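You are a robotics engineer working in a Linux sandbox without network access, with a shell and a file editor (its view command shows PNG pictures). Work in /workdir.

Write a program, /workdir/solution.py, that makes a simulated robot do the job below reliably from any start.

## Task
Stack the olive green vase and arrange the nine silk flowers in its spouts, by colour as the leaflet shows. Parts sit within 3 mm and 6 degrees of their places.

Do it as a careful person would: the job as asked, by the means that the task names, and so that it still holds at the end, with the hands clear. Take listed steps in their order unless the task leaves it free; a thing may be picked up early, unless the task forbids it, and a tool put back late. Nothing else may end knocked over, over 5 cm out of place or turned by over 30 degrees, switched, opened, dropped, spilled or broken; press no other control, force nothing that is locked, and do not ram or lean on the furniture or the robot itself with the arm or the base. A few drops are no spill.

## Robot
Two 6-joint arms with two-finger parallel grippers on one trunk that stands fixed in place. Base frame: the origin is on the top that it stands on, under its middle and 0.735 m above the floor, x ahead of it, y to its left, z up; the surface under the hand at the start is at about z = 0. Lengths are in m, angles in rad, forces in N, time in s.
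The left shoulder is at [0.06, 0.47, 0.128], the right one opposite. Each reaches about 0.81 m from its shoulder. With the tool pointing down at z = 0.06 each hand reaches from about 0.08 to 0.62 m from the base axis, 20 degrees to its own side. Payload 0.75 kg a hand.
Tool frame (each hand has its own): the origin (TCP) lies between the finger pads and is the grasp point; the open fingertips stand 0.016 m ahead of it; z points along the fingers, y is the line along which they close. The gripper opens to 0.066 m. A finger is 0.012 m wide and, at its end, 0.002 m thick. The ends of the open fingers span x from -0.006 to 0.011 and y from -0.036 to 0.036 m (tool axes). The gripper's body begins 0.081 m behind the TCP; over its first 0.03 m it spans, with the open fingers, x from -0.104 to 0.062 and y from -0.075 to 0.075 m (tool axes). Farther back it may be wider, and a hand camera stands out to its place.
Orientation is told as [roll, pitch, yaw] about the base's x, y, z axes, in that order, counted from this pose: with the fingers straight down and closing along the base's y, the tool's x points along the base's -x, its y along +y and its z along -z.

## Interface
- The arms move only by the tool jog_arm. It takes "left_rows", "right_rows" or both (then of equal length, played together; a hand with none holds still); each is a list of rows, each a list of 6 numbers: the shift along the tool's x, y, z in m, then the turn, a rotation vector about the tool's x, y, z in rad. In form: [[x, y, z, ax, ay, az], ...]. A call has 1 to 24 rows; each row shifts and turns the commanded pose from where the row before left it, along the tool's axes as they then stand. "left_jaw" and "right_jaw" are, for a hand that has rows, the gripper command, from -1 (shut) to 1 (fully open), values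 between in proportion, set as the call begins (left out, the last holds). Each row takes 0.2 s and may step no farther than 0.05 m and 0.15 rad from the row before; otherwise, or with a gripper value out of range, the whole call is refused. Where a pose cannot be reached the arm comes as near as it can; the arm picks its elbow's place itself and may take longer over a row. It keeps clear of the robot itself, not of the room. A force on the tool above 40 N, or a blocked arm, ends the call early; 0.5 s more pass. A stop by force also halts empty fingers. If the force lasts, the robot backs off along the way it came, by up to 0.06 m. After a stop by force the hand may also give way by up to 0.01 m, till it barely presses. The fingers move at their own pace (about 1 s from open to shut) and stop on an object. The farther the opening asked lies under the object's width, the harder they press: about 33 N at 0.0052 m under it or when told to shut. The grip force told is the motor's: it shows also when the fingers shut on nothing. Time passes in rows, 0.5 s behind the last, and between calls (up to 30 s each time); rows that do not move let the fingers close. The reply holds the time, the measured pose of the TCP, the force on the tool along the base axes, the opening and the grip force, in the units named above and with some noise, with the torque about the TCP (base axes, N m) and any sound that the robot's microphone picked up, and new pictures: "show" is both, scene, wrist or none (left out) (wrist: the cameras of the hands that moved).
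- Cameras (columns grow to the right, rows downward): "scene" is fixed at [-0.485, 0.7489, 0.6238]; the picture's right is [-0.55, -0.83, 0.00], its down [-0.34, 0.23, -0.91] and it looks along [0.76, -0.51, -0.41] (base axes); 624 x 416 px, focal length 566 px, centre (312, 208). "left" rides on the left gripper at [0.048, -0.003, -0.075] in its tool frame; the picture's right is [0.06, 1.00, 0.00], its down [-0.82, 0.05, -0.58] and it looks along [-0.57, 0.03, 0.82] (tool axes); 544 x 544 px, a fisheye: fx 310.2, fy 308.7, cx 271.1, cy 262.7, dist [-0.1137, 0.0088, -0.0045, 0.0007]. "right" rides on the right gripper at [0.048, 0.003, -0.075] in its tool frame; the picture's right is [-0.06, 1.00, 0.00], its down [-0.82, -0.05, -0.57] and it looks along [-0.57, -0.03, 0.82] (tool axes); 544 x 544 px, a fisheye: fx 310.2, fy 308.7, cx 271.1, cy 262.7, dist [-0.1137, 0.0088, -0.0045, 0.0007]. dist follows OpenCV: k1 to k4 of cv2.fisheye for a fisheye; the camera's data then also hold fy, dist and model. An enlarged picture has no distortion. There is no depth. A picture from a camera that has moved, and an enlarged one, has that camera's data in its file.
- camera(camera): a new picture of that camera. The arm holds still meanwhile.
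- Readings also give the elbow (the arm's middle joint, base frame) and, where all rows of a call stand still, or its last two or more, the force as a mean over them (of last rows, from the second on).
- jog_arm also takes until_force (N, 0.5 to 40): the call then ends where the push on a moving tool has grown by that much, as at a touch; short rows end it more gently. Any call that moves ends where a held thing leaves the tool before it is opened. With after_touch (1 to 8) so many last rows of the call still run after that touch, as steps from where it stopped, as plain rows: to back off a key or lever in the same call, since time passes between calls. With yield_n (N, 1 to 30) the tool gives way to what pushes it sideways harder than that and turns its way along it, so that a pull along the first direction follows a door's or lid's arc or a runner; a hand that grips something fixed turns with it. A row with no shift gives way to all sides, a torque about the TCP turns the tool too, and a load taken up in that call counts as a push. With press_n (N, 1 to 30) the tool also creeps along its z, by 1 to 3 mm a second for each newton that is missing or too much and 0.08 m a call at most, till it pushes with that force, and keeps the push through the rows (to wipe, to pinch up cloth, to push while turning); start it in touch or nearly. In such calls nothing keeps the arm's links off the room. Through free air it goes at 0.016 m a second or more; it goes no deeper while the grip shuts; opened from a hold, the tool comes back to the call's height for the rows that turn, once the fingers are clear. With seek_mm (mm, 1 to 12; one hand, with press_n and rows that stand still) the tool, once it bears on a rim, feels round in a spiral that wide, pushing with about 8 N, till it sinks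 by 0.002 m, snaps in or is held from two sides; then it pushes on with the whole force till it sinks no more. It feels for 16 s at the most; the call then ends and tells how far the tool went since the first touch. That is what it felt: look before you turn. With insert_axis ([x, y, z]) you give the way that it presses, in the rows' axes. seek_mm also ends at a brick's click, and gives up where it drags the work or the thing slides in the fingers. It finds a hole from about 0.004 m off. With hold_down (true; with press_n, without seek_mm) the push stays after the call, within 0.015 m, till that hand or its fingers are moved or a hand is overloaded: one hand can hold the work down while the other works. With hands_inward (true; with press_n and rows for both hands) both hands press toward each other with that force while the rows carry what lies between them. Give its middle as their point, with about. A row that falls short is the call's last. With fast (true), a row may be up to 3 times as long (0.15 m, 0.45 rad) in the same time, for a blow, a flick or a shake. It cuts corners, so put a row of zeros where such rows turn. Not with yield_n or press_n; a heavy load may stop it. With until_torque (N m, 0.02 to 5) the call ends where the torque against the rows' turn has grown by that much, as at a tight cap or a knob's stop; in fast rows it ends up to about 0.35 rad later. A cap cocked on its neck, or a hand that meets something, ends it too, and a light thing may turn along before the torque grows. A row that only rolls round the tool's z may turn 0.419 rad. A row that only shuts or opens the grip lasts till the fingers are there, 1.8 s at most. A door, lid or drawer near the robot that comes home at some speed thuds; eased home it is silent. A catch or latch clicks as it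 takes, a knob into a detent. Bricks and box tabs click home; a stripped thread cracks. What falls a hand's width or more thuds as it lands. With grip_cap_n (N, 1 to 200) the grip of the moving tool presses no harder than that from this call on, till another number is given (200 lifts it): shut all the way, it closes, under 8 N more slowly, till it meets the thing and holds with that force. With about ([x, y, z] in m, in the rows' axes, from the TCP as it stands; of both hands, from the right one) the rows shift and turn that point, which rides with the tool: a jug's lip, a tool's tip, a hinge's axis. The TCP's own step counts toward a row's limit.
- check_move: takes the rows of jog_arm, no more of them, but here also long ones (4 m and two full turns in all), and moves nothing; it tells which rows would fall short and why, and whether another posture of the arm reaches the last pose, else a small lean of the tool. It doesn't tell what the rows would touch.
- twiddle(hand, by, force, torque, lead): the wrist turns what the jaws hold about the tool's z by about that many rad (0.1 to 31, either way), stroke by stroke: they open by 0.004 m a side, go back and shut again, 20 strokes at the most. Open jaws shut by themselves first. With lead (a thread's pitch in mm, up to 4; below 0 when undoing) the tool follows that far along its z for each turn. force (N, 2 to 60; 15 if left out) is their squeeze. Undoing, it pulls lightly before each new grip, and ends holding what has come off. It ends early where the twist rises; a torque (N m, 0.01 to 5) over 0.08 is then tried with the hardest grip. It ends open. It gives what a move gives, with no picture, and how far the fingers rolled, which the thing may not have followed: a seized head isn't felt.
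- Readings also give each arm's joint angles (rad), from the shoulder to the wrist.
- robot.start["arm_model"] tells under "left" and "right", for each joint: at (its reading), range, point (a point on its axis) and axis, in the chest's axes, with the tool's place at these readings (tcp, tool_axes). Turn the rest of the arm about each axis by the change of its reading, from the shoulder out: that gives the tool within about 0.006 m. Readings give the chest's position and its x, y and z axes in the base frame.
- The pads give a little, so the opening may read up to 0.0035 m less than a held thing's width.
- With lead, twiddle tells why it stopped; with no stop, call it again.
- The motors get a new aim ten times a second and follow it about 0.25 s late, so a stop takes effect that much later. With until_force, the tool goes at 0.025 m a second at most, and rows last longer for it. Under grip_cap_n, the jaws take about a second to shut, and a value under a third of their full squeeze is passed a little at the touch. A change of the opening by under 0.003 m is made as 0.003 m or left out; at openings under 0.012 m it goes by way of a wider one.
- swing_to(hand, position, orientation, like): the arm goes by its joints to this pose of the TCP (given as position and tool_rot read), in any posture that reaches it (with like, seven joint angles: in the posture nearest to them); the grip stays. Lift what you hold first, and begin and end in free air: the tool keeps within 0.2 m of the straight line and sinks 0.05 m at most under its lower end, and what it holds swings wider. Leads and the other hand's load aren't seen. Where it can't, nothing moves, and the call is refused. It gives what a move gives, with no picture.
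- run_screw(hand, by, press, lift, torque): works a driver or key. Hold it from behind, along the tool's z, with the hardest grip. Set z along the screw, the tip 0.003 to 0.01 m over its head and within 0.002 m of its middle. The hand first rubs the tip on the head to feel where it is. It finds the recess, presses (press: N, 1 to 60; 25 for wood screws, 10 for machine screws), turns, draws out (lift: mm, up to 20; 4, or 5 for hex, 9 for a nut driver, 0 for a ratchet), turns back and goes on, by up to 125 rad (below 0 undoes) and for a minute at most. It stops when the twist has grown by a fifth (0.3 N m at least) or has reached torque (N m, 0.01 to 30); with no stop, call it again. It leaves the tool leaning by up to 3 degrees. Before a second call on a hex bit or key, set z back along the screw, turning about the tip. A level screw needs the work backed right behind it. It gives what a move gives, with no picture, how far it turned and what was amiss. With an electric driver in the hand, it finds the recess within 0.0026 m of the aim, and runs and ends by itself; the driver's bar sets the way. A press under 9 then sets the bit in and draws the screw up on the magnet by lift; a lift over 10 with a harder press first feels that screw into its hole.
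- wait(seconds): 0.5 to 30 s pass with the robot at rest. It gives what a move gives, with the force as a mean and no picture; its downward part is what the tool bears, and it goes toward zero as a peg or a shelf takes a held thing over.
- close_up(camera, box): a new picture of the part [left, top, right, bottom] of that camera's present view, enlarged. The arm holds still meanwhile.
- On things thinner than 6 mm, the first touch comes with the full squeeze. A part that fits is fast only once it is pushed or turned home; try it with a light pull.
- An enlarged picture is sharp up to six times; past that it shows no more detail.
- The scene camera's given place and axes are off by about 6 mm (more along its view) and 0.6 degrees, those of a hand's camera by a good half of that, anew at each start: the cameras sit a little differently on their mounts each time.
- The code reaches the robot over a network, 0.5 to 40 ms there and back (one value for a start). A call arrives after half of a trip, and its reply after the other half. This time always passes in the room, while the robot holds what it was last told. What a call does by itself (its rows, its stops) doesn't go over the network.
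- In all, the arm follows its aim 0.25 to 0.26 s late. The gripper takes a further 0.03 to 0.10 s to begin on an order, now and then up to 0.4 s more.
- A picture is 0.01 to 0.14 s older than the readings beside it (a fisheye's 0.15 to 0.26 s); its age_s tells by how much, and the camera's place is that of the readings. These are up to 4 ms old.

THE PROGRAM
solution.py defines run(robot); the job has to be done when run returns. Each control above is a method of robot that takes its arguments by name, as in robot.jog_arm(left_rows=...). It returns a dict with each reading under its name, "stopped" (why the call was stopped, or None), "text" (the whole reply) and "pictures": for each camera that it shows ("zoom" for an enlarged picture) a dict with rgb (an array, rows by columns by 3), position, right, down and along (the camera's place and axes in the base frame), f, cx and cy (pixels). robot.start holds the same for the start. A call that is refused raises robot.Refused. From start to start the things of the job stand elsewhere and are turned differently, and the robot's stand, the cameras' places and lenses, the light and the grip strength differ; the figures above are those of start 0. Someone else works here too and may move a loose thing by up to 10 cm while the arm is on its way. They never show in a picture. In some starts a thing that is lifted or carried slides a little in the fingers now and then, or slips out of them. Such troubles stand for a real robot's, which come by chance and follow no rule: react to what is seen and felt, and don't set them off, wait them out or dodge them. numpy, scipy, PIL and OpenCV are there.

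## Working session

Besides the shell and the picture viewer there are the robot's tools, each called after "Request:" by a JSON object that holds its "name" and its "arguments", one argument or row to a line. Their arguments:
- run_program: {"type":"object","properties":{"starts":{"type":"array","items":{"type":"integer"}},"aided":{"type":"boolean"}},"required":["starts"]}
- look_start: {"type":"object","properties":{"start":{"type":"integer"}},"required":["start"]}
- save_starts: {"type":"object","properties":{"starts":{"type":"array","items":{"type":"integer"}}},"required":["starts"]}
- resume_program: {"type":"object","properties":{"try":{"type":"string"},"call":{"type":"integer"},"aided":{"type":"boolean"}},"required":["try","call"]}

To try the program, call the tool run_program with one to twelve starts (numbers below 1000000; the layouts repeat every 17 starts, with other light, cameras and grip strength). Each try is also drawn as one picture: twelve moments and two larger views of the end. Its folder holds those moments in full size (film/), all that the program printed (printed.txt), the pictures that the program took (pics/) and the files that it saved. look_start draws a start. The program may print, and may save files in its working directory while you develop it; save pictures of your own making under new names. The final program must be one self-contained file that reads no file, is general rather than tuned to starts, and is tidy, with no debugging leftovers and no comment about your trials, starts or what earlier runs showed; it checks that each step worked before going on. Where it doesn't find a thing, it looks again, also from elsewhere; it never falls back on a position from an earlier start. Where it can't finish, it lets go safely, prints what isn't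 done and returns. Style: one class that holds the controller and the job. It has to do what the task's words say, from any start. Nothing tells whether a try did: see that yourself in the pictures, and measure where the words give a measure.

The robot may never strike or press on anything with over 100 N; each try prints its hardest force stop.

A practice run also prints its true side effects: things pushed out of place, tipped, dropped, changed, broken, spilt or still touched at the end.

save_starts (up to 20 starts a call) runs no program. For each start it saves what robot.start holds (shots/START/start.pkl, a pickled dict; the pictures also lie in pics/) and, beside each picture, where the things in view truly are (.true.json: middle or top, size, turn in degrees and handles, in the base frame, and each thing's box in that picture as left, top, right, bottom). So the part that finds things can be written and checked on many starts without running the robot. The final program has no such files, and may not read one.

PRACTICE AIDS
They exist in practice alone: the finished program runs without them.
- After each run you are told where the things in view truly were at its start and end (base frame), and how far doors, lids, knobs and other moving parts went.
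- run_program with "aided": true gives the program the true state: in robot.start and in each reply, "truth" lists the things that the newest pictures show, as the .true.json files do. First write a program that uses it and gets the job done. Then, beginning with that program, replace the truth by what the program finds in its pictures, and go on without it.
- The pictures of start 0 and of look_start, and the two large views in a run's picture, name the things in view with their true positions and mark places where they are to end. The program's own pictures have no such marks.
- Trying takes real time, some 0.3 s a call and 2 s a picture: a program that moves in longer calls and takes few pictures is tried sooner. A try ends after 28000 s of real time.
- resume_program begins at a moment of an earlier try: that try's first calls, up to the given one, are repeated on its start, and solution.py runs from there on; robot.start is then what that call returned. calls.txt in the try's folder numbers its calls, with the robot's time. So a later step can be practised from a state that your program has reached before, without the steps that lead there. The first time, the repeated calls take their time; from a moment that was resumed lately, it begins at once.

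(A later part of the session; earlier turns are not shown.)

```bash
cd /workdir && cat src/d_vision.py src/e_ctrl.py
```

```text
# ---------------------------------------------------------------- pictures

def lens_of(picture):
    return Record(f=np.array([picture['f'], picture.get('fy', picture['f'])], float),
                  centre=np.array([picture['cx'], picture['cy']], float) - 0.5,
                  dist=picture['dist'] if picture.get('model') == 'fisheye' else None,
                  size=np.array(picture['rgb'].shape[1::-1]))


def camera_of(picture):
    axes = np.stack([picture['right'], picture['down'], picture['along']], axis=1)
    return pose(picture['position'], Rotation.from_matrix(axes).as_matrix())


def bend(lens, angle):
    return angle * np.polyval(np.r_[lens.dist[::-1], 1], angle ** 2)


def project(lens, points):
    """Pixels of points that are given in the camera's frame."""
    points = np.asarray(points, float)
    if lens.dist is None:
        scale = 1 / np.maximum(points[..., 2], 1e-4)
    else:
        radius = length(points[..., :2]) + 1e-12
        scale = bend(lens, np.minimum(np.arctan2(radius, points[..., 2]), 1.5)) / radius
    return lens.centre + lens.f * points[..., :2] * scale[..., None]


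def rays(lens, pixels):
    """Unit directions of pixels in the camera's frame."""
    flat = (np.asarray(pixels, float) - lens.centre) / lens.f
    if lens.dist is not None:
        radius = length(flat) + 1e-12
        table = np.linspace(0, 1.4, 300)
        flat = flat * (np.tan(np.interp(radius, bend(lens, table), table)) / radius)[..., None]
    return unit(np.concatenate([flat, np.ones_like(flat[..., :1])], axis=-1))


def in_picture(lens, pixels, margin=3):
    inside = ((pixels > margin) & (pixels < lens.size - 1 - margin)).all(-1)
    if lens.dist is not None:
        inside &= length(pixels - lens.centre) < 0.94 * lens.f[0] - margin
    return inside


def pick(image, pixels):
    """An image's values at an (n, m, 2) array of pixels."""
    pixels = pixels.astype(np.float32)
    return cv2.remap(image, pixels[..., 0], pixels[..., 1], cv2.INTER_LINEAR,
                     borderMode=cv2.BORDER_REPLICATE)


def view_of(picture):
    """A picture made ready for edge finding: layers of brightness and of greenness."""
    rgb = picture['rgb']
    soft = np.log(cv2.GaussianBlur(rgb.astype(np.float32), (0, 0), 0.8) + 8)
    green = soft @ np.float32([-1.0, 1.35, -0.35])
    bright = np.sqrt(np.exp(soft) @ np.float32([0.35, 0.45, 0.2])) / 5
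    return Record(rgb=rgb, lens=lens_of(picture), camera=camera_of(picture), soft=soft,
                  layers=np.dstack([bright, green]))


def outline(lens, body, frame, screens=(), spacing=5.0):
    """Points on the edges of a body that the camera can see.

    frame is the body's pose in the camera's frame; screens are (shape, pose) pairs of
    other things that may hide it.
    """
    eye = inverse(frame)[:3, 3]
    a, b = body.points[body.edges[:, 0]], body.points[body.edges[:, 1]]
    sides = body.normals[body.faces]
    front = np.einsum('ijk,ik->ij', sides, unit(eye - a))
    drawn = np.isin(body.kinds, ('mouth', 'hole'))
    contour = (front[:, 0] > 0) != (front[:, 1] > 0)
    crease = (front.min(1) > 0) & ((sides[:, 0] * sides[:, 1]).sum(1) < 0.5)
    index = np.flatnonzero(np.where(drawn, front[:, 1] > 0.3, contour | crease))
    span = length(project(lens, carry(frame, a[index])) - project(lens, carry(frame, b[index])))
    count = np.floor(np.minimum(span, 900) / spacing + index * 0.618 % 1).astype(int)
    share = (np.arange(count.sum()) - np.repeat(count.cumsum() - count, count) + 0.5)
    share /= np.repeat(count, count)
    index = np.repeat(index, count)
    points = a[index] + share[:, None] * (b - a)[index]
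    tangent = unit((b - a)[index])
    outward = unit(np.cross(tangent, points - eye))
    lean = np.where(drawn[index, None], sides[index, 0], sides[index].sum(1))
    outward *= np.sign((outward * lean).sum(1))[:, None]
    seen = carry(frame, points)
    keep = (seen[:, 2] > 0.01) & in_picture(lens, project(lens, seen))
    keep &= ~crosses(body, eye, points + 0.25 * MM * unit(sides[index].sum(1)))
    behind = eye + 3 * (points + 0.7 * MM * outward - eye)
    free = contour[index] & ~crosses(body, eye, behind)
    for screen, place in screens:
        into = inverse(place) @ frame
        keep &= ~crosses(screen, carry(into, eye), carry(into, points + 0.25 * MM * outward))
        free &= ~crosses(screen, carry(into, eye), carry(into, behind))
    kinds = body.kinds[index]
    green = (free & np.isin(kinds, ('green', 'smooth', 'stem'))) | (kinds == 'mouth')
    return Record(points=points[keep], tangent=tangent[keep], outward=outward[keep],
                  green=green[keep], edge=index[keep], share=share[keep])


def on_picture(lens, edge, frame):
    """Pixels and outward pixel normals of outline points."""
    pixels = project(lens, carry(frame, edge.points))
    along = unit(project(lens, carry(frame, edge.points + 1e-4 * edge.tangent)) - pixels)
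    away = project(lens, carry(frame, edge.points + 1e-4 * edge.outward)) - pixels
    normal = along[:, ::-1] * [1, -1]
    return pixels, normal * np.sign((normal * away).sum(1))[:, None]


def edge_strength(slope, green):
    """How much outward slopes of the two layers look like edges, from 0 to 1."""
    bright, colour = np.abs(slope[..., 0]), -slope[..., 1]
    falling = np.maximum(colour, 0)
    strength = np.where(green, falling + np.minimum(0.5 * bright, 2 * falling),
                        np.hypot(bright, 0.4 * colour))
    return strength


def find_edges(view, pixels, normal, green, reach):
    """How far out along each normal the picture's edge lies, and how clear it is."""
    steps = np.arange(-int(reach) - 2, int(reach) + 3, dtype=float)
    line = pixels[:, None] + steps[:, None] * normal[:, None]
    side = normal[:, None, ::-1] * [1.5, -1.5]
    profile = sum(pick(view.layers, line + k * side) for k in (-1, 0, 1)) / 3
    strength = edge_strength((profile[:, 2:] - profile[:, :-2]) / 2, green[:, None])
    middle = strength[:, 1:-1]
    peak = (middle >= strength[:, :-2]) & (middle > strength[:, 2:])
    worth = peak * middle / (middle + 0.04) * np.exp(-0.5 * (steps[2:-2] / (0.7 * reach)) ** 2)
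    best = worth.argmax(1)
    left, top, right = (strength[np.arange(len(best)), best + k] for k in range(3))
    fine = 0.5 * (left - right) / np.minimum(left - 2 * top + right, -1e-9)
    clear = (worth.max(1) > 0) * top ** 2 / (top ** 2 + 0.025 ** 2)
    return steps[best + 2] + np.clip(fine, -0.5, 0.5), clear


def best_shift(view, pixels, normal, green, reach, step=2):
    """The shift in pixels at which an outline lies best on the picture's edges, and its score."""
    if not hasattr(view, 'slopes'):
        soft = cv2.GaussianBlur(view.layers, (0, 0), 1.3)
        view.slopes = np.dstack([cv2.Sobel(soft, -1, 1, 0), cv2.Sobel(soft, -1, 0, 1)]) / 8
    grid = np.arange(-(int(reach) // step), int(reach) // step + 1) * step
    shifts = np.stack(np.meshgrid(grid, grid), axis=-1).reshape(-1, 2)
    few = slice(None, None, max(1, len(pixels) // 150))
    slopes = pick(view.slopes, pixels[few, None] + shifts)
    x, y = (normal[few, k, None, None].astype(np.float32) for k in (0, 1))
    across = edge_strength(slopes[..., :2] * x + slopes[..., 2:] * y, green[few, None])
    along = length(slopes[..., :2] * y - slopes[..., 2:] * x)
    score = (across / (across + 2 * along + 0.025)).mean(0)
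    best = (score * (1 - 0.1 * (length(shifts) / max(reach, 1)) ** 2)).argmax()
    return shifts[best], score[best]


def pixel_rates(lens, points, normal, frame):
    """How outline points move along their normals with a twist of the body's frame."""
    base = project(lens, carry(frame, points))
    return np.stack([((project(lens, carry(nudge(frame, step), points)) - base) * normal).sum(1)
                     for step in np.eye(6) * 1e-5], axis=1) / 1e-5


def track(view, body, frame, stiffness, screens=(), search=0, reaches=(9, 6, 4, 3, 2.5)):
    """Fit a body's pose in the camera's frame to the picture.

    stiffness is the inverse covariance of the given pose, as a twist along its own axes. Glossy
    green outlines look a little too slim, which is fitted along with the pose. The result
    tells the pose and the share of the outline that was found.
    """
    lens, given = view.lens, frame
    prior = block_diag(stiffness, 1.0)
    for stage, reach in enumerate(reaches):
        edge = outline(lens, body, frame, screens)
        if len(edge.points) < 12:
            return Record(frame=given, match=0.0, count=0)
        if search and not stage:
            pixels, normal = on_picture(lens, edge, frame)
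            shift, _ = best_shift(view, pixels, normal, edge.green, search)
            rates = pixel_rates(lens, edge.points, normal, frame)
            frame = nudge(frame, np.linalg.solve(rates.T @ rates / 100 + stiffness,
                                                 rates.T @ (normal @ shift) / 100))
        coarse = max(lens.f[0] * 0.25 * MM / np.median(carry(frame, edge.points)[:, 2]), 1)
        for _ in range(2):
            pixels, normal = on_picture(lens, edge, frame)
            gap, clear = find_edges(view, pixels, normal, edge.green, reach * coarse)
            rates = np.c_[pixel_rates(lens, edge.points, normal, frame), edge.green * coarse]
            drift, step = np.r_[twist_between(given, frame), 0], np.zeros(7)
            scale = 0.3 * reach * coarse
            for _ in range(4):
                weight = clear / (1 + ((gap - rates @ step) / scale) ** 2) ** 2 / (8 * scale ** 2)
                step = np.linalg.solve(rates.T @ (rates * weight[:, None]) + prior,
                                       rates.T @ (weight * gap) - prior @ drift)
            frame = nudge(frame, step[:6])
    found = (np.abs(gap - rates @ step) < 1.5 * coarse) & (clear > 0.25)
    return Record(frame=frame, match=found.mean(), count=len(found))


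def stiffness_of(*spread, pivot=0.0):
    """The stiffness for spreads in mm (three) and in degrees (three) about a point on the z axis."""
    lever = np.eye(6)
    lever[0, 4], lever[1, 3] = pivot, -pivot
    return lever.T @ np.diag(1 / (np.array(spread) * np.repeat([MM, DEG], 3)) ** 2) @ lever


# ---------------------------------------------------------------- first sight of things

MAP_CELL = 2 * MM
MAP_GRID = np.stack(np.meshgrid(np.arange(0.0, 0.66, MAP_CELL), np.arange(-0.54, 0.54, MAP_CELL),
                                indexing='ij'), axis=-1)


def colour_map(view, height):
    """The picture's log colours laid out on a level plane at a height, and where it has any."""
    points = carry(inverse(view.camera), np.dstack([MAP_GRID, np.full(MAP_GRID.shape[:2], height)]))
    pixels = project(view.lens, points)
    steep = unit(carry(view.camera, points) - view.camera[:3, 3])[..., 2] < -0.42
    return pick(view.soft, pixels), in_picture(view.lens, pixels) & (points[..., 2] > 0.02) & steep


def mean_within(layer, radius):
    """For each cell of a map, the mean over a disc around it."""
    cells = np.arange(-int(radius / MAP_CELL), int(radius / MAP_CELL) + 1) * MAP_CELL
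    disc = (np.hypot(*np.meshgrid(cells, cells)) <= radius).astype(np.float32)
    return cv2.filter2D(layer.astype(np.float32), -1, disc / disc.sum())


def ring_of(layer, radius):
    """For each cell of a map, twelve values on a circle around it, in rising order."""
    angle = np.arange(12) * np.pi / 6
    steps = np.round(np.c_[np.cos(angle), np.sin(angle)] * radius / MAP_CELL).astype(int)
    return np.sort([np.roll(layer, step, axis=(0, 1)) for step in steps], axis=0)


def peaks(score, least, apart, most=12):
    """The places of a map's highest points, with their scores."""
    score, found = score.copy(), []
    while len(found) < most and score.max() >= least:
        place = MAP_GRID[np.unravel_index(score.argmax(), score.shape)]
        found.append((place, score.max()))
        score[length(MAP_GRID - place) < apart] = -1
    return found


def flower_heads(view, height):
    """(colour, place) of what looks like a flower's head at a height.

    A marigold is a disc that is yellower than what lies around it; a daisy is a yellow dot
    in a ring of bright and pale petals.
    """
    colours, seen = colour_map(view, height)
    yellow = mean_within(colours @ np.float32([0.65, 0.35, -1]), 3 * MM)
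    bright = mean_within(colours[..., 0], 3 * MM)
    seen = mean_within(seen, 14 * MM) > 0.99
    petals, around = ring_of(yellow, 13 * MM), ring_of(yellow, 31 * MM)
    lit = seen & (ring_of(bright, 13 * MM)[2] > 4.0)
    marigold = lit * (petals[1] > 0.7) * (petals[1] - around[7])
    daisy = lit * (petals[8] < 0.35) * (yellow - petals[10])
    heads = [('white', place) for place, _ in peaks(daisy, 0.45, 35 * MM)]
    for place, _ in peaks(mean_within(marigold, 7 * MM), 0.25, 35 * MM):
        red, green, _ = np.median(colours[length(MAP_GRID - place) < 17 * MM], axis=0)
        if red > green - 0.1:
            heads.append(('orange' if red - green > 0.42 else 'yellow', place))
    return heads


def green_places(view, height, radius):
    """Middles of the green patches of a view, taken to lie at a height."""
    colours, seen = colour_map(view, height)
    red, green, blue = np.moveaxis(colours, -1, 0)
    mask = seen & (0.35 * (green - blue) - red + green > 0.1) & ((green < 4.9) | (green > red))
    return [place for place, _ in peaks(mean_within(mask, radius), 0.35, 1.4 * radius, 60)]


def hidden(screens, eye, point):
    return any(crosses(screen, carry(inverse(place), eye), carry(inverse(place), [point]))[0]
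               for screen, place in screens)


def upright(place, yaw=0.0, height=BOARD_TOP):
    return pose([place[0], place[1], height], turn(UP * yaw))


def yaw_of(frame):
    return np.arctan2(frame[1, 0], frame[0, 0])


def best_fit(view, body, guesses, stiffness, screens=(), reach=20 * MM, keep=2):
    """The best fit of a body among guessed poses in the base frame, or None.

    reach is how far the guesses may be off across the line of sight.
    """
    into = inverse(view.camera)
    screens = [(screen, into @ place) for screen, place in screens]
    ranked = []
    for guess in guesses:
        frame = into @ guess
        edge = outline(view.lens, body, frame, screens)
        if len(edge.points) >= 12:
            pixels, normal = on_picture(view.lens, edge, frame)
            search = min(view.lens.f[0] * reach / np.median(carry(frame, edge.points)[:, 2]), 90)
            step = 2 if search < 50 else 3
            ranked.append((best_shift(view, pixels, normal, edge.green, search, step)[1],
                           frame, search))
    ranked.sort(key=lambda entry: -entry[0])
    fits = [track(view, body, frame, stiffness, screens, search)
            for _, frame, search in ranked[:keep]]
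    if not fits:
        return None
    fit = max(fits, key=lambda fit: fit.match)
    fit.place = view.camera @ fit.frame
    return fit


# ---------------------------------------------------------------- the controller and the job

# How far each joint's true angle may lie from its reading.
OFFSET_SPREAD = np.array([1.0, 0.7, 0.7, 3.0, 1.0, 3.0]) * DEG
FULL_OPENING = 66 * MM
GRIP = 20
TOOL_DOWN = np.diag([-1.0, 1.0, -1.0])
HOPELESS = -100.0


def top_worth(options):
    """The worth of the best of (worth, choice) pairs."""
    return max((worth for worth, _ in options), default=HOPELESS)


class Florist:
    """Stacks the vase and arranges the flowers, steering by the hands' cameras."""

    class Setback(Exception):
        """A step did not work out and has to be tried anew."""

    def __init__(self, robot):
        self.robot = robot
        self.arms = [self.new_arm(robot.start, name) for name in ('left', 'right')]
        self.read(robot.start)
        for arm in self.arms:
            arm.command = arm.angles.copy()
            arm.aim = tool_at(arm.chain, arm.angles)
            arm.mount = inverse(arm.aim) @ camera_of(robot.start['pictures'][arm.name])
        self.base = self.tier = self.neck = None
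        self.flowers, self.holders, self.slots = [], [], []

    @staticmethod
    def new_arm(start, name):
        return Record(name=name, chain=chain_of(start, name), offset=np.zeros(6), load=None,
                      lens=lens_of(start['pictures'][name]), side=1 if name == 'left' else -1,
                      heading=np.zeros(6), bias=np.zeros(6), way_out=None)

    # ------------------------------------------------------------ readings and motion

    def read(self, reply):
        """Take in a reply; the finer reading of the tool's pose sharpens the joint angles."""
        self.stopped = reply.get('stopped')
        for arm in self.arms:
            angles = np.array(reply[arm.name + '_joint angles'])[arm.chain.real]
            told = Rotation.from_euler('xyz', reply[arm.name + '_tool_rot']).as_matrix() @ TOOL_DOWN
            tool = tool_at(arm.chain, angles)
            miss = np.r_[reply[arm.name + '_position'] - tool[:3, 3],
                         turn_vector(told @ tool[:3, :3].T), np.zeros(6)]
            rates = np.vstack([jacobian(arm.chain, angles, tool[:3, 3]), np.eye(6)])
            weight = np.repeat([1 / 0.1, 1 / 0.5, 1 / 0.8], [3, 3, 6])
            arm.angles = angles + np.linalg.lstsq(rates * weight[:, None], miss * weight)[0]
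            arm.opening = reply[arm.name + '_opening']
            arm.grip = reply[arm.name + '_grasp_force']

    @staticmethod
    def posture(arm):
        """The true joint angles, as well as they are known."""
        return arm.angles + arm.offset

    def tool(self, arm):
        return tool_at(arm.chain, self.posture(arm))

    def send(self, arm, commands, opening=None, **options):
        """Play joint commands as rows; a stop raises a setback."""
        rows, aim = [], arm.aim
        for start, end in zip([arm.command, *commands], commands):
            whole = twist_between(aim, tool_at(arm.chain, end))
            count = int(max(length(whole[:3]) / 0.042, length(whole[3:]) / 0.13)) + 1
            for target in tool_at(arm.chain, np.linspace(start, end, count + 1)[1:]):
                rows.append(twist_between(aim, target).tolist())
                aim = target
        if opening is not None:
            options[arm.name + '_jaw'] = float(np.clip(2 * opening / FULL_OPENING - 1, -1, 1))
        size = -(-len(rows) // -(-len(rows) // 24))
        for first in range(0, len(rows), size):
            self.read(self.robot.jog_arm(**{arm.name + '_rows': rows[first:first + size]}, **options))
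            if self.stopped:
                arm.command, arm.heading = arm.angles.copy(), np.zeros(6)
                arm.aim = tool_at(arm.chain, arm.angles)
                raise self.Setback(f'the {arm.name} arm was stopped: {self.stopped}')
        arm.command, arm.aim = np.array(commands[-1]), aim

    @staticmethod
    def lead(arm, angles, heading):
        """How far the commands must run ahead of joints that turn this way.

        It makes up for friction and sag, which at the shoulder grow with the arm's lever.
        """
        links = link_frames(arm.chain, angles)
        middle = (carry(links[1], arm.chain.points[2]) + carry(links[2], arm.chain.points[4])
                  + (links[5] @ arm.chain.tool)[:3, 3]) / 3
        lever = length((middle - arm.chain.points[1])[:2])
        friction = np.array([2.2, 6.5 + 28 * lever, 6, 1.8, 3, 1.8])
        return (friction * heading + np.array([0, 9.6 - 46 * lever, -2, 0, 0, 0])) * 1e-3 + arm.bias

    def follow(self, arm, postures, learn=0.6, **options):
        """Move through postures, and learn from the miss at the end what the lead lacks."""
        path = np.vstack([arm.angles, np.array(postures) - arm.offset])
        mark, commands = path[0], []
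        for here, there in zip(path, path[1:]):
            moved = np.abs(there - mark) > 1e-3
            ahead = np.where(moved, there, path[-1]) - mark
            heading = np.where(np.abs(ahead) > 1e-3, np.sign(ahead), arm.heading)
            if not commands and (heading != arm.heading)[:3].any():
                commands.append(here + self.lead(arm, here, heading))
            mark, arm.heading = np.where(moved, there, mark), heading
            commands.append(there + self.lead(arm, there, heading))
        self.send(arm, commands + commands[-1:], **options)
        arm.bias += learn * np.clip(path[-1] - arm.angles, -0.02, 0.02)

    def glide(self, arm, target, step=12 * MM, point=(0, 0, 0), within=None, **options):
        """Move the tool along a straight line, steering back to it after each step.

        With within, go on till a point of the tool is that near its aim.
        """
        start = self.tool(arm)
        whole = twist_between(start, target)
        count = int(max(length(whole[:3]) / step, length(whole[3:]) / (6 * step))) + 1
        for k in range(1, count + (4 if within else 1)):
            goal = solve_arm(arm.chain, nudge(start, whole * min(k / count, 1)))
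            if goal is None or np.abs(goal - self.posture(arm)).max() > 0.5:
                raise self.Setback(f'the {arm.name} arm cannot reach its aim')
            self.follow(arm, [goal], **options)
            if k >= count and within and length(carry(self.tool(arm), point) - carry(target, point)) < within:
                break

    def set_jaws(self, arm, opening, rows=2, **options):
        self.send(arm, [arm.command] * rows, opening, **options)

    # ------------------------------------------------------------ keeping clear

    def things(self):
        return [thing for thing in (self.base, self.tier, self.neck, *self.flowers) if thing]

    def arm_beads(self, arm, postures, opening, load=None):
        """Centres and radii of balls that cover an arm and its load, for a stack of postures."""
        links = link_frames(arm.chain, postures)
        hand = hand_beads(opening)
        if load:
            hand = np.vstack([hand, balls_at(load.frame, load.part)])
        shoulder, elbow, wrist = arm.chain.points[[1, 2, 4]] / MM
        groups = [(links[:, 5] @ arm.chain.tool, hand), (links[:, 2], beads(elbow, wrist, 38, 8)),
                  (links[:, 1], beads(shoulder, elbow, 50, 6))]
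        centres = [balls[:, :3] @ frames[:, :3, :3].transpose(0, 2, 1) + frames[:, None, :3, 3]
                   for frames, balls in groups]
        return np.concatenate(centres, axis=1), np.hstack([balls[:, 3] for _, balls in groups])

    def obstacles(self, arm, ignore=(), other_arm=True):
        held = [other.load.thing for other in self.arms if other.load]
        balls = [STAND] + [balls_at(thing.frame, thing.part) for thing in self.things() + self.holders
                           if not any(thing is other for other in (*ignore, *held))]
        for other in self.arms:
            if other is not arm and other_arm:
                centres, radii = self.arm_beads(other, [self.posture(other)], other.opening, other.load)
                balls.append(np.c_[centres[0], radii + 15 * MM])
        return np.vstack(balls)

    def clearance(self, arm, postures, obstacles, opening, load=None):
        """The least gap in each posture to obstacles, the table and what stands behind the kit."""
        centres, radii = self.arm_beads(arm, postures, opening, load)
        gaps = []
        for balls in centres:
            apart = (balls ** 2).sum(1)[:, None] + (obstacles[:, :3] ** 2).sum(1)
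            apart = np.sqrt(np.maximum(apart - 2 * balls @ obstacles[:, :3].T, 0))
            gaps.append((apart - obstacles[:, 3] - radii[:, None]).min())
        gaps = np.minimum(gaps, (centres[..., 2] - radii).min(1) - BOARD_TOP)
        if self.holders:
            ahead = turn(UP * self.board_yaw())[:, 0]
            edge = max(holder.frame[:3, 3] @ ahead for holder in self.holders) + 0.10
            free = np.maximum(edge - centres @ ahead, centres[..., 2] - 0.28) - radii
            gaps = np.minimum(gaps, free.min(1))
        return gaps

    def board_yaw(self):
        """The turn of the board, told by the square holders on it."""
        return np.angle(sum(np.exp(4j * yaw_of(holder.frame)) for holder in self.holders)) / 4

    @staticmethod
    def ease(arm, postures):
        """How far postures keep from the joints' limits, a straight elbow and a straight wrist."""
        postures = np.atleast_2d(postures)
        low, high = arm.chain.limits.T
        return np.minimum(np.minimum(postures - low, high - postures).min(1) - 0.1,
                          np.minimum(postures[:, 4] - 0.3, postures[:, 2] - 0.55)).min()

    @staticmethod
    def spread_out(arm, corners, step):
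        """Postures along straight stretches in joint space, about a step of the hand apart."""
        reach = np.array([0.5, 0.5, 0.4, 0.25, 0.25, 0.2])
        return np.vstack([np.linspace(a, b, int(length((b - a) * reach) / step) + 2)[1:]
                          for a, b in zip(corners, corners[1:])])

    def raised(self, arm, posture):
        """A posture and others with the hand lifted and drawn toward the shoulder."""
        tool = tool_at(arm.chain, posture)
        home = unit((arm.chain.points[1] - tool[:3, 3]) * [1, 1, 0])
        moves = [UP * lift + home * back + tool[:3, 2] * -out for lift, back, out in
                 ((0.07, 0, 0), (0.14, 0, 0), (0.02, 0, 0.07), (0.1, 0, 0.06), (0.21, 0.05, 0))]
        found = [solve_arm(arm.chain, shifted(tool, move)) for move in moves]
        return [posture] + [other for other in found if other is not None
                            and self.ease(arm, other) > -0.12 and np.abs(other - posture).max() < 1.6]

    def route(self, arm, goal, opening):
        """The corners of a short way to a posture that keeps clear of everything, or None."""
        start, obstacles = self.posture(arm), self.obstacles(arm)
        ends = self.clearance(arm, [start, goal], obstacles, opening, arm.load)
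        checked = {}

        def spare(a, b):
            key = (a.tobytes(), b.tobytes())
            if key not in checked:
                postures = self.spread_out(arm, [a, b], 12 * MM)
                places = tool_at(arm.chain, postures)[:, :3, 3]
                needed = np.full(len(postures), 25 * MM)
                for end, gap in zip((start, goal), ends):
                    away = length(places - tool_at(arm.chain, end)[:3, 3])
                    needed = np.minimum(needed, min(gap, 15 * MM) - 2 * MM + 0.12 * away)
                gaps = self.clearance(arm, postures, obstacles, opening, arm.load)
                checked[key] = (gaps - needed, needed)
            return checked[key]

        def free(a, b, allowance):
            extra, needed = spare(a, b)
            return (extra >= -allowance * np.maximum(needed, 0)).all()

        high = solve_arm(arm.chain, pose([0.22, arm.side * 0.24, 0.35], axes_along(
            [0.4, -0.5 * arm.side, -0.75], -UP)))
        ways = [[start, first, *middle, last, goal] for first in self.raised(arm, start)
                for last in self.raised(arm, goal) for middle in ([], [high])]
        ways = [[a for a, b in zip(way, way[1:] + [None]) if a is not b] for way in ways]
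        ways.sort(key=lambda way: len(self.spread_out(arm, way, 10 * MM)))
        return next((way for allowance in (0, 0.5) for way in ways
                     if all(free(a, b, allowance) for a, b in zip(way, way[1:]))), None)

    def travel(self, arm, *targets, opening=None):
        """Go to the first of some tool poses to which there is a clear way; gives its index."""
        for index, target in enumerate(targets):
            goal = solve_arm(arm.chain, target)
            way = goal is not None and self.route(arm, goal, max(arm.opening, opening or 0))
            if way:
                break
        else:
            raise self.Setback(f'the {arm.name} arm finds no clear way')
        postures = self.spread_out(arm, way, 2 * MM)
        share = np.linspace(0, 1, len(postures) // 14 + 4)[1:]
        share = 0.45 * share + 0.55 * share ** 2 * (3 - 2 * share)
        arm.bias, arm.way_out = arm.bias / 2, None
        self.follow(arm, postures[np.round(share * (len(postures) - 1)).astype(int)], opening=opening)
        if np.abs(self.posture(arm) - goal).max() > 0.12:
            raise self.Setback(f'the {arm.name} arm did not arrive')
        return index

    @staticmethod
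    def rest_pose(arm):
        return pose([0.24, arm.side * 0.33, 0.3], axes_along([0.3, -0.25 * arm.side, -1], -UP))

    def strayed(self, arm):
        return length(self.tool(arm)[:3, 3] - self.rest_pose(arm)[:3, 3])

    def make_room(self, arm=None):
        """Send every arm but this one to its place of rest."""
        for other in self.arms:
            if other is not arm and self.strayed(other) > 30 * MM:
                self.travel(other, self.rest_pose(other))
```

```bash
cd /workdir && cat src/f_see.py src/g_plan.py src/h_job.py
```

```text
    # ------------------------------------------------------------ looking

    def camera(self, arm):
        return self.tool(arm) @ arm.mount

    def look(self, arm, points=None, margin=16):
        """A picture from a hand, enlarged around points of the base frame if any are given."""
        if points is None:
            picture = self.robot.camera(camera=arm.name)['pictures'][arm.name]
        else:
            seen = carry(inverse(self.camera(arm)), points)
            pixels = project(arm.lens, seen[unit(seen)[:, 2] > min(0.62, unit(seen)[:, 2].max() - 0.1)])
            low = np.clip(pixels.min(0) - margin, 8, arm.lens.size - 108)
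            high = np.clip(pixels.max(0) + margin, low + 100, arm.lens.size - 8)
            box = [int(value) for value in (*low, *high)]
            picture = self.robot.close_up(camera=arm.name, box=box)['pictures']['zoom']
        view = view_of(picture)
        view.camera, view.arm, view.angles = self.camera(arm), arm, arm.angles.copy()
        view.opening = arm.opening
        return view

    def screens(self, view, ignore=()):
        """What may hide things in a view, as (shape, pose in the base frame) pairs."""
        held = [arm.load.thing for arm in self.arms if arm.load]
        found = [(thing.part.shape, thing.frame) for thing in self.things()
                 if not any(thing is other for other in (*ignore, *held))]
        if view.arm:
            tool, load = view.camera @ inverse(view.arm.mount), view.arm.load
            found.append((fingers(view.opening, whole=True), tool))
            if load and not any(load.thing is other for other in ignore):
                found.append((load.part.shape, tool @ load.frame))
        return found

    def viewpoint(self, arm, target, swing, dip, distance):
        """The tool pose that shows a point between and ahead of the fingers.

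        The line of sight is swung from the shoulder's direction and dips by these degrees.
        """
        level = turn(UP * swing * DEG) @ unit((target - arm.chain.points[1]) * [1, 1, 0])
        sight = level * np.cos(dip * DEG) - UP * np.sin(dip * DEG)
        axes = axes_along(sight, -UP) @ turn([0, 0.3, 0])
        return pose(target - sight * distance - axes @ arm.mount[:3, 3], axes)

    def go_and_see(self, arm, target, swing, dip, distance):
        """Bring a hand's camera to a viewpoint above the kit; False if it cannot get there."""
        tool = self.viewpoint(arm, np.asarray(target, float), swing, dip, distance)
        posture = solve_arm(arm.chain, tool)
        if posture is None or self.ease(arm, posture) < 0 or tool[2, 3] < 0.18:
            return False
        self.make_room(arm)
        if self.clearance(arm, [posture], self.obstacles(arm), FULL_OPENING, arm.load)[0] < 20 * MM:
            return False
        try:
            self.travel(arm, tool)
        except self.Setback:
            return False
        return True

    def fit_camera(self, arm):
        """Find where the camera sits on its hand from the sight of the fingertips."""
        tips = carry(self.tool(arm), [[x, y, 0.016] for x in (0.016, -0.02) for y in (-0.05, 0.05)])
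        view = self.look(arm, tips)
        guesses = [shifted(inverse(arm.mount), UP * depth * MM) for depth in (-8, -4, 0, 4, 8)]
        fit = max((track(view, fingers(arm.opening), guess, stiffness_of(5, 5, 5, 0.1, 0.1, 0.1),
                         search=45, reaches=(14, 9, 6, 4, 3, 2.5)) for guess in guesses),
                  key=lambda fit: fit.match)
        if fit.match > getattr(arm, 'mount_match', 0):
            arm.mount, arm.mount_match = inverse(fit.frame), fit.match

    def find_part(self, view, part, slack=1.0):
        """Search a view for a part of the vase standing on the board; its pose or None."""
        size = np.abs(part.shape.points[:, :2]).max()
        height, screens = BOARD_TOP + part.middle, self.screens(view)
        places = [place for place in green_places(view, height, 0.7 * size)
                  if all(length(place - thing.frame[:2, 3]) > thing.part.width + part.width
                         for thing in self.things())
                  and not hidden(screens, view.camera[:3, 3], np.r_[place, height])]
        yaws = np.arange(0, 90, 15) * DEG
        tilt = 1 + 2 * slack
        stiffness = stiffness_of(25, 25, 3 + 9 * slack, tilt, tilt, 10)
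        fit = best_fit(view, part.standing,
                       [upright(place, yaw) for place in places[:8] for yaw in yaws],
                       stiffness, screens, reach=25 * MM, keep=4)
        if not fit or fit.match < 0.55:
            return None
        view = self.look(view.arm, carry(fit.place, part.standing.points), margin=20)
        fit = best_fit(view, part.standing, self.turned(fit.place, (0, -8, 8)), stiffness,
                       self.screens(view), reach=8 * MM)
        if fit and fit.match > 0.68 and fit.count > 60:
            return upright(fit.place[:3, 3], yaw_of(fit.place))

    def sweep(self):
        """Look over the work area from ever more viewpoints, giving a view from each."""
        rounds = [((0.29, 0.12, 0, 72), (0.33, 0.25, -30, 66)),
                  ((0.22, 0.2, 10, 62), (0.38, 0.22, 15, 62), (0.2, 0.1, -20, 80)),
                  ((0.3, 0.1, -45, 58), (0.3, 0.1, 45, 58), (0.42, 0.0, 0, 62), (0.3, 0.38, -20, 75))]
        for viewpoints in rounds:
            for arm in sorted(self.arms, key=lambda arm: -self.strayed(arm)):
                for x, y, swing, dip in viewpoints:
                    if self.go_and_see(arm, [x, arm.side * y, 0.05], -arm.side * swing, dip, 0.33):
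                        yield self.look(arm)

    def calibrate(self):
        """Find the base, view it from many postures, and fit the joints' offsets to that."""
        for arm in self.arms:
            self.fit_camera(arm)
        found = (self.find_part(view, BASE) for view in self.sweep())
        frame = next((frame for frame in found if frame is not None), None)
        if frame is None:
            raise self.Setback('the vase base was not found')
        self.base = self.new_thing(BASE, frame)
        sightings = []
        for arm in sorted(self.arms, key=lambda arm: -self.strayed(arm)):
            for swing, dip in ((0, 62), (-50, 42), (-15, 36), (25, 38), (55, 52)):
                middle = carry(self.base.frame, UP * BASE.middle)
                if not self.go_and_see(arm, middle, arm.side * swing, dip, 0.265):
                    continue
                if arm.mount_match < 0.9:
                    self.fit_camera(arm)
                view = self.look(arm, carry(self.base.frame, BASE.shape.points), margin=28)
                fit = best_fit(view, BASE.shape, self.turned(self.base.frame, (0, -6, 6)),
                               stiffness_of(15, 15, 12, 3, 3, 5), self.screens(view, [self.base]),
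                               reach=35 * MM)
                if fit and fit.match > 0.65:
                    sightings.append((arm, view.angles, fit.frame))
                    self.fit_offsets(sightings)
        if min(sum(seen[0] is arm for seen in sightings) for arm in self.arms) < 2:
            raise self.Setback('the vase base was not seen well enough')

    @staticmethod
    def turned(frame, degrees):
        return [spun(frame, angle) for angle in degrees]

    def fit_offsets(self, sightings):
        """Fit the joints' offsets and the base's place to all sightings of the base."""
        def misses(values):
            base = upright(values[12:14], values[15], values[14])
            out = [values[:12] / np.tile(OFFSET_SPREAD, 2), [(values[14] - BOARD_TOP) / MM]]
            for arm, angles, frame in sightings:
                offset = values[:6] if arm is self.arms[0] else values[6:12]
                out.append(twist_between(tool_at(arm.chain, angles + offset),
                                         base @ inverse(arm.mount @ frame))
                           / np.repeat([1.5 * MM, 0.5 * DEG], 3))
            return np.hstack(out)

        start = np.r_[self.arms[0].offset, self.arms[1].offset, self.base.frame[:3, 3],
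                      yaw_of(self.base.frame)]
        values = least_squares(misses, start, loss='soft_l1', f_scale=2, x_scale=0.01, ftol=1e-4).x
        self.arms[0].offset, self.arms[1].offset = values[:6], values[6:12]
        self.base.frame = upright(values[12:14], values[15])

    def new_thing(self, part, frame, colour=None):
        """A thing found as it is laid out; once it is set into the vase it has a slot."""
        holder = part.holder and Record(part=part.holder, frame=frame)
        self.holders += [holder] if holder else []
        return Record(part=part, frame=frame, colour=colour, holder=holder, slot=None, quality=0.0)

    @staticmethod
    def relocate(thing, frame):
        thing.frame = frame
        if thing.holder:
            thing.holder.frame = frame

    def note_flowers(self, view):
        """Add the flowers in a view whose heads stand on stems in holders, or place them better."""
        for colour, place in flower_heads(view, BOARD_TOP + HEAD_HEIGHT):
            steepness = unit(view.camera[:3, 3] - np.r_[place, BOARD_TOP + HEAD_HEIGHT])[2]
            known = [thing for thing in self.things() if length(thing.frame[:2, 3] - place) < 35 * MM]
            if steepness < 0.54 or any(thing.slot or thing.colour != colour for thing in known):
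                continue
            fit = best_fit(view, FLOWER.standing, [upright(place, yaw * DEG) for yaw in range(0, 90, 10)],
                           stiffness_of(6, 6, 1.5, 0.4, 0.4, 8), self.screens(view, known),
                           reach=9 * MM, keep=3)
            if not fit or fit.match < 0.72 or fit.count < 19:
                continue
            frame = upright(fit.place[:3, 3], yaw_of(fit.place))
            if not known:
                known = [self.new_thing(FLOWER, frame, colour)]
                self.flowers += known
            quality = fit.match ** 2 * fit.count * steepness
            if quality > known[0].quality:
                known[0].quality = quality
                self.relocate(known[0], frame)

    def survey(self):
        """Find the tier, the neck and the nine flowers."""
        for view in self.sweep():
            self.note_flowers(view)
            for name, part in (('tier', TIER), ('neck', NECK)):
                frame = None if getattr(self, name) else self.find_part(view, part, slack=0)
                if frame is not None:
                    setattr(self, name, self.new_thing(part, frame))
            if self.tier and self.neck and len(self.flowers) >= 9:
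                return

    # ------------------------------------------------------------ planning

    def make_slots(self):
        """The places to fill, in the base's frame and in the leaflet's steps.

        The base's marigolds go by the diagonals as seen from the robot: yellow far left and
        near right, orange far right and near left.
        """
        tier = lifted(BASE_SOCKET, -TIER.depth)
        neck = lifted(tier @ TIER_SOCKET, -NECK.depth)
        places = [(2, BASE_SOCKET, TIER, None), (3, tier @ TIER_SOCKET, NECK, None),
                  (4, neck @ NECK_MOUTH, FLOWER, 'orange')]
        places += [(5, tier @ mouth, FLOWER, 'white') for mouth in TIER_MOUTHS]
        for mouth in BASE_MOUTHS:
            ahead, left, _ = self.base.frame[:3, :3] @ mouth[:3, 3]
            places.append((6, mouth, FLOWER, 'yellow' if ahead * left > 0 else 'orange'))
        return [Record(step=step, seat=lifted(mouth, -part.depth), part=part, colour=colour,
                       thing=None) for step, mouth, part, colour in places]

    def settle(self, frame):
        """Take the base to stand at a pose, and with it all that sits in it."""
        self.base.frame = frame
        for slot in self.slots:
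            if slot.thing:
                slot.thing.frame = frame @ slot.seat

    def worth(self, arm, tools, obstacles, opening):
        """How good a row of tool poses is, by the room around the arm and the ease of its joints."""
        postures = [solve_arm(arm.chain, tool) for tool in tools]
        if any(posture is None for posture in postures) or np.ptp(postures, axis=0).max() > 1:
            return -np.inf
        ease = self.ease(arm, postures)
        gap = self.clearance(arm, postures, obstacles, opening).min() if ease > 0 else 0
        if gap < 2 * MM:
            return -np.inf
        twist = np.abs(np.array(postures)[:, [3, 5]]).max(0).sum()
        stretch = max(1.25 - postures[0][2], 0)
        return np.log(min(gap, 22 * MM) / (22 * MM)) + 2.5 * min(ease, 0.4) - 0.12 * twist - 1.5 * stretch

    def spins(self, arm, part, frame, grasp, obstacles):
        """The turns about a part's axis at which it can be taken from a pose or set there.

        Gives (worth, degrees) pairs, the best first.
        """
        within = carry(inverse(frame), obstacles[:, :3])
        obstacles = obstacles[(length(within[:, :2]) > 8 * MM) | (within[:, 2] > 60 * MM)]
        options = []
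        for spin in part.spins:
            tool = spun(frame, spin) @ grasp
            tools = [tool, lifted(tool, -part.approach),
                     shifted(tool, frame[:3, 2] * (part.lift + 15 * MM))]
            options.append((self.worth(arm, tools, obstacles, part.opening), spin))
        return sorted((option for option in options if option[0] > -np.inf), reverse=True)

    def loose(self):
        return [thing for thing in self.things() if thing is not self.base and not thing.slot]

    def spins_to_take(self, arm, thing, grasp, later=False):
        """Turns for a thing, now or later, when the other loose things are gone."""
        obstacles = self.obstacles(arm, self.loose() if later else [thing], False)
        return self.spins(arm, thing.part, thing.frame, grasp, obstacles)

    def spins_to_set(self, arm, slot, grasp, thing=None):
        """Turns for a slot, now for a thing or else later, when it is the last of its step."""
        balls = [balls_at(self.base.frame @ other.seat, other.part) for other in self.slots
                 if not thing and other is not slot and other.step <= slot.step and not other.thing]
        balls.append(self.obstacles(arm, [thing] if thing else self.loose(), False))
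        return self.spins(arm, slot.part, self.base.frame @ slot.seat, grasp, np.vstack(balls))

    def share_out(self, part, colour):
        """For each arm, the open slots and the loose things of a kind that it is to deal with."""
        slots = [slot for slot in self.slots
                 if not slot.thing and slot.part is part and slot.colour == colour]
        things = [thing for thing in self.loose() if thing.part is part and thing.colour == colour]
        ways = [(arm, grasp) for arm in self.arms for grasp in part.grasps]
        takes = [[top_worth(self.spins_to_take(arm, thing, grasp, later=True)) for arm, grasp in ways]
                 for thing in things]
        sets = [[top_worth(self.spins_to_set(arm, slot, grasp)) for arm, grasp in ways] for slot in slots]
        worths = np.array(sets)[:, None] + np.reshape(takes, (-1, len(ways)))
        pairs = [(ways[worths[i, j].argmax()][0], slots[i], things[j])
                 for i, j in zip(*linear_sum_assignment(-worths.max(2)))]
        return [(arm, [slot for who, slot, _ in pairs if who is arm],
                 [thing for who, _, thing in pairs if who is arm]) for arm in self.arms]

    def choose(self, step):
        """The easiest next move of a step: slot, thing, arm and grasp, or None."""
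        choices = []
        kinds = {slot.colour: slot.part for slot in self.slots if slot.step == step and not slot.thing}
        for colour, part in kinds.items():
            for arm, slots, things in self.share_out(part, colour):
                slots = [slot for slot in slots if slot.step == step]
                for grasp in part.grasps if slots else ():
                    worths = [top_worth(self.spins_to_take(arm, thing, grasp)) for thing in things]
                    thing = things[int(np.argmax(worths))]
                    choices += [(max(worths) + top_worth(self.spins_to_set(arm, slot, grasp, thing)),
                                 slot, thing, arm, grasp) for slot in slots]
        choice = max(choices, key=lambda choice: choice[0], default=[HOPELESS])
        return choice[1:] if choice[0] > HOPELESS / 2 else None

    # ------------------------------------------------------------ taking a thing

    def locate(self, arm, thing, slack):
        """Look at a thing where it is laid out and put its pose right; slack is in mm."""
        body = thing.part.standing
        view = self.look(arm, carry(thing.frame, body.points[body.points[:, 2] < 0.1]),
                         margin=12 + 5 * slack)
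        turns = (0, -8, 8) if slack > 3 else (0,)
        fit = best_fit(view, body, self.turned(thing.frame, turns),
                       stiffness_of(slack, slack, slack, 1, 1, 5, pivot=thing.part.middle),
                       self.screens(view, [thing]), reach=3 * slack * MM)
        if not fit or fit.match < 0.6:
            raise self.Setback(f'the {thing.part.name} is not where it was')
        self.relocate(thing, fit.place)

    def take(self, arm, thing, grasp):
        """Grasp a thing and lift it clear of its holder."""
        part = thing.part

        def aim(spin, back=0.0):
            return lifted(spun(thing.frame, spin) @ grasp, -back)

        self.make_room(arm)
        spins = [spin for _, spin in self.spins_to_take(arm, thing, grasp)[:4]]
        spin = spins[self.travel(arm, *(aim(spin, part.approach) for spin in spins),
                                 opening=part.opening)]
        self.locate(arm, thing, 6)
        self.glide(arm, aim(spin, part.approach - 10 * MM), point=PAD)
        arm.way_out = aim(spin, part.approach)
        self.locate(arm, thing, 2)
        for _ in range(3):
            self.glide(arm, aim(spin), point=PAD, within=1.3 * MM)
            self.locate(arm, thing, 1.5)
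            if length(carry(self.tool(arm), PAD) - carry(aim(spin), PAD)) < 1.8 * MM:
                break
        held = inverse(self.tool(arm)) @ spun(thing.frame, spin)
        self.set_jaws(arm, 0.0, rows=6, grip_cap_n=GRIP)
        arm.load = Record(thing=thing, part=part, frame=held, grasp=grasp,
                          pivot=carry(grasp, PAD)[2])
        arm.way_out = shifted(self.tool(arm), thing.frame[:3, 2] * part.lift)
        self.glide(arm, arm.way_out, 8 * MM, within=3 * MM)
        self.fit_load(self.look(arm, self.load_points(arm)), 3)

    # ------------------------------------------------------------ setting it in

    def load_points(self, arm):
        points = arm.load.part.shape.points
        return carry(self.tool(arm) @ arm.load.frame, points[points[:, 2] < 0.095])

    def fit_load(self, view, slack):
        """Put right how the load sits between the fingers."""
        load, tool = view.arm.load, view.camera @ inverse(view.arm.mount)
        slides = (0, -4, 4, -8, -12) if slack > 1 else (0,)
        fit = best_fit(view, load.part.shape, [lifted(tool @ load.frame, slide * MM) for slide in slides],
                       stiffness_of(slack / 2, slack / 2, slack, slack / 2, slack, slack,
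                                    pivot=load.pivot),
                       self.screens(view, [load.thing]), reach=2 * slack * MM, keep=5)
        if not fit or fit.match < 0.55:
            raise self.Setback(f'the {load.part.name} is not in the hand as it was')
        load.frame = inverse(tool) @ fit.place

    def stack(self, without=None):
        """The shape of the vase as far as it is stacked, and the things that make it up."""
        stacked = [slot for slot in self.slots
                   if slot.thing and slot.thing is not without and slot.part is not FLOWER]
        body = shape(BASE.pieces + sum((placed(slot.seat, slot.part.pieces) for slot in stacked), []))
        return body, [self.base] + [slot.thing for slot in stacked]

    def sight(self, arm, slot, slack):
        """Look at the load and its slot; gives the load's pose in the frame of its seat."""
        body, members = self.stack()
        mouth = carry(slot.seat, UP * slot.part.depth)
        near = body.points[length(body.points - mouth) < slot.part.around + 6 * slack * MM]
        view = self.look(arm, np.vstack([carry(slot.vase, near), self.load_points(arm)]))
        fit = best_fit(view, body, [slot.vase],
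                       stiffness_of(slack, slack, slack, slack / 4, slack / 4, slack / 2, pivot=mouth[2]),
                       self.screens(view, members), reach=3 * slack * MM)
        if not fit or fit.match < 0.55:
            raise self.Setback('the vase is not where it was')
        slot.vase = fit.place
        self.fit_load(view, 3 if slack > 3 else 1)
        return inverse(slot.vase @ slot.seat) @ self.tool(arm) @ arm.load.frame

    def set_in(self, arm, slot):
        """Bring the load over its slot, thread it in and push it home."""
        part, load = slot.part, arm.load
        slot.vase = self.base.frame

        def aim(spin, height):
            return spun(lifted(slot.vase @ slot.seat, height), spin) @ inverse(load.frame)

        spins = [spin for _, spin in self.spins_to_set(arm, slot, inverse(load.frame), load.thing)[:4]]
        spin = spins[self.travel(arm, *(aim(spin, part.depth + 28 * MM) for spin in spins))]
        self.sight(arm, slot, 6)
        arm.way_out = aim(spin, part.depth + 28 * MM)
        for _ in range(8):
            for _ in range(4):
                self.glide(arm, aim(spin, part.depth + 4 * MM), point=load.frame[:3, 3],
                           within=0.8 * part.play)
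                if length(self.sight(arm, slot, 2)[:2, 3]) < part.play:
                    break
            bias = arm.bias.copy()
            self.glide(arm, aim(spin, part.depth - 7 * MM), 6.5 * MM, learn=0.3)
            if self.sight(arm, slot, 1.5)[2, 3] < part.depth - 3 * MM:
                break
            arm.bias = bias
        else:
            raise self.Setback(f'the {part.name} does not go in')
        self.glide(arm, aim(spin, 4 * MM), 9 * MM, learn=0.4)
        for push in (-1, -4, -7):
            self.glide(arm, aim(spin, push * MM), learn=0)
            if self.sight(arm, slot, 1.5)[2, 3] < 1.2 * MM:
                return
        raise self.Setback(f'the {part.name} does not go home')

    def release(self, arm, slot):
        """Let go of the load in its slot and draw back."""
        part, thing = slot.part, arm.load.thing
        self.set_jaws(arm, part.opening, rows=4)
        arm.load, slot.thing, thing.slot, thing.holder = None, thing, slot, None
        thing.frame = self.base.frame @ slot.seat
        arm.way_out = lifted(self.tool(arm), -part.approach)
        self.glide(arm, arm.way_out, 16 * MM)

    def check(self, arm, slot):
        """How a thing that was let go sits in its slot: its pose in the frame of its seat."""
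        part, thing = slot.part, slot.thing
        body, members = self.stack(without=thing)
        mouth = carry(slot.seat, UP * part.depth)
        near = body.points[length(body.points - mouth) < part.around + 25 * MM]
        view = self.look(arm, carry(slot.vase, np.vstack([near, carry(slot.seat, part.shape.points)])))
        fit = best_fit(view, body, [slot.vase], stiffness_of(3, 3, 3, 1, 1, 1.5, pivot=mouth[2]),
                       self.screens(view, members), reach=9 * MM)
        if not fit or fit.match < 0.5:
            raise self.Setback('the vase is not where it was')
        vase = fit.place
        fit = best_fit(view, part.shape, [lifted(vase @ slot.seat, up * MM) for up in (0, 4, 8)],
                       stiffness_of(1, 1, 3, 4, 4, 3, pivot=part.depth / 2),
                       self.screens(view, members + [thing]) + [(body, vase)], reach=5 * MM, keep=3)
        if not fit or fit.match < 0.5:
            raise self.Setback(f'the {part.name} is not in its place')
        return inverse(vase @ slot.seat) @ fit.place

    def fill(self, step):
        """Fill one more slot of a step."""
        slot, thing, arm, grasp = self.choose(step)
        self.take(arm, thing, grasp)
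        self.set_in(arm, slot)
        self.release(arm, slot)
        self.check(arm, slot)
```

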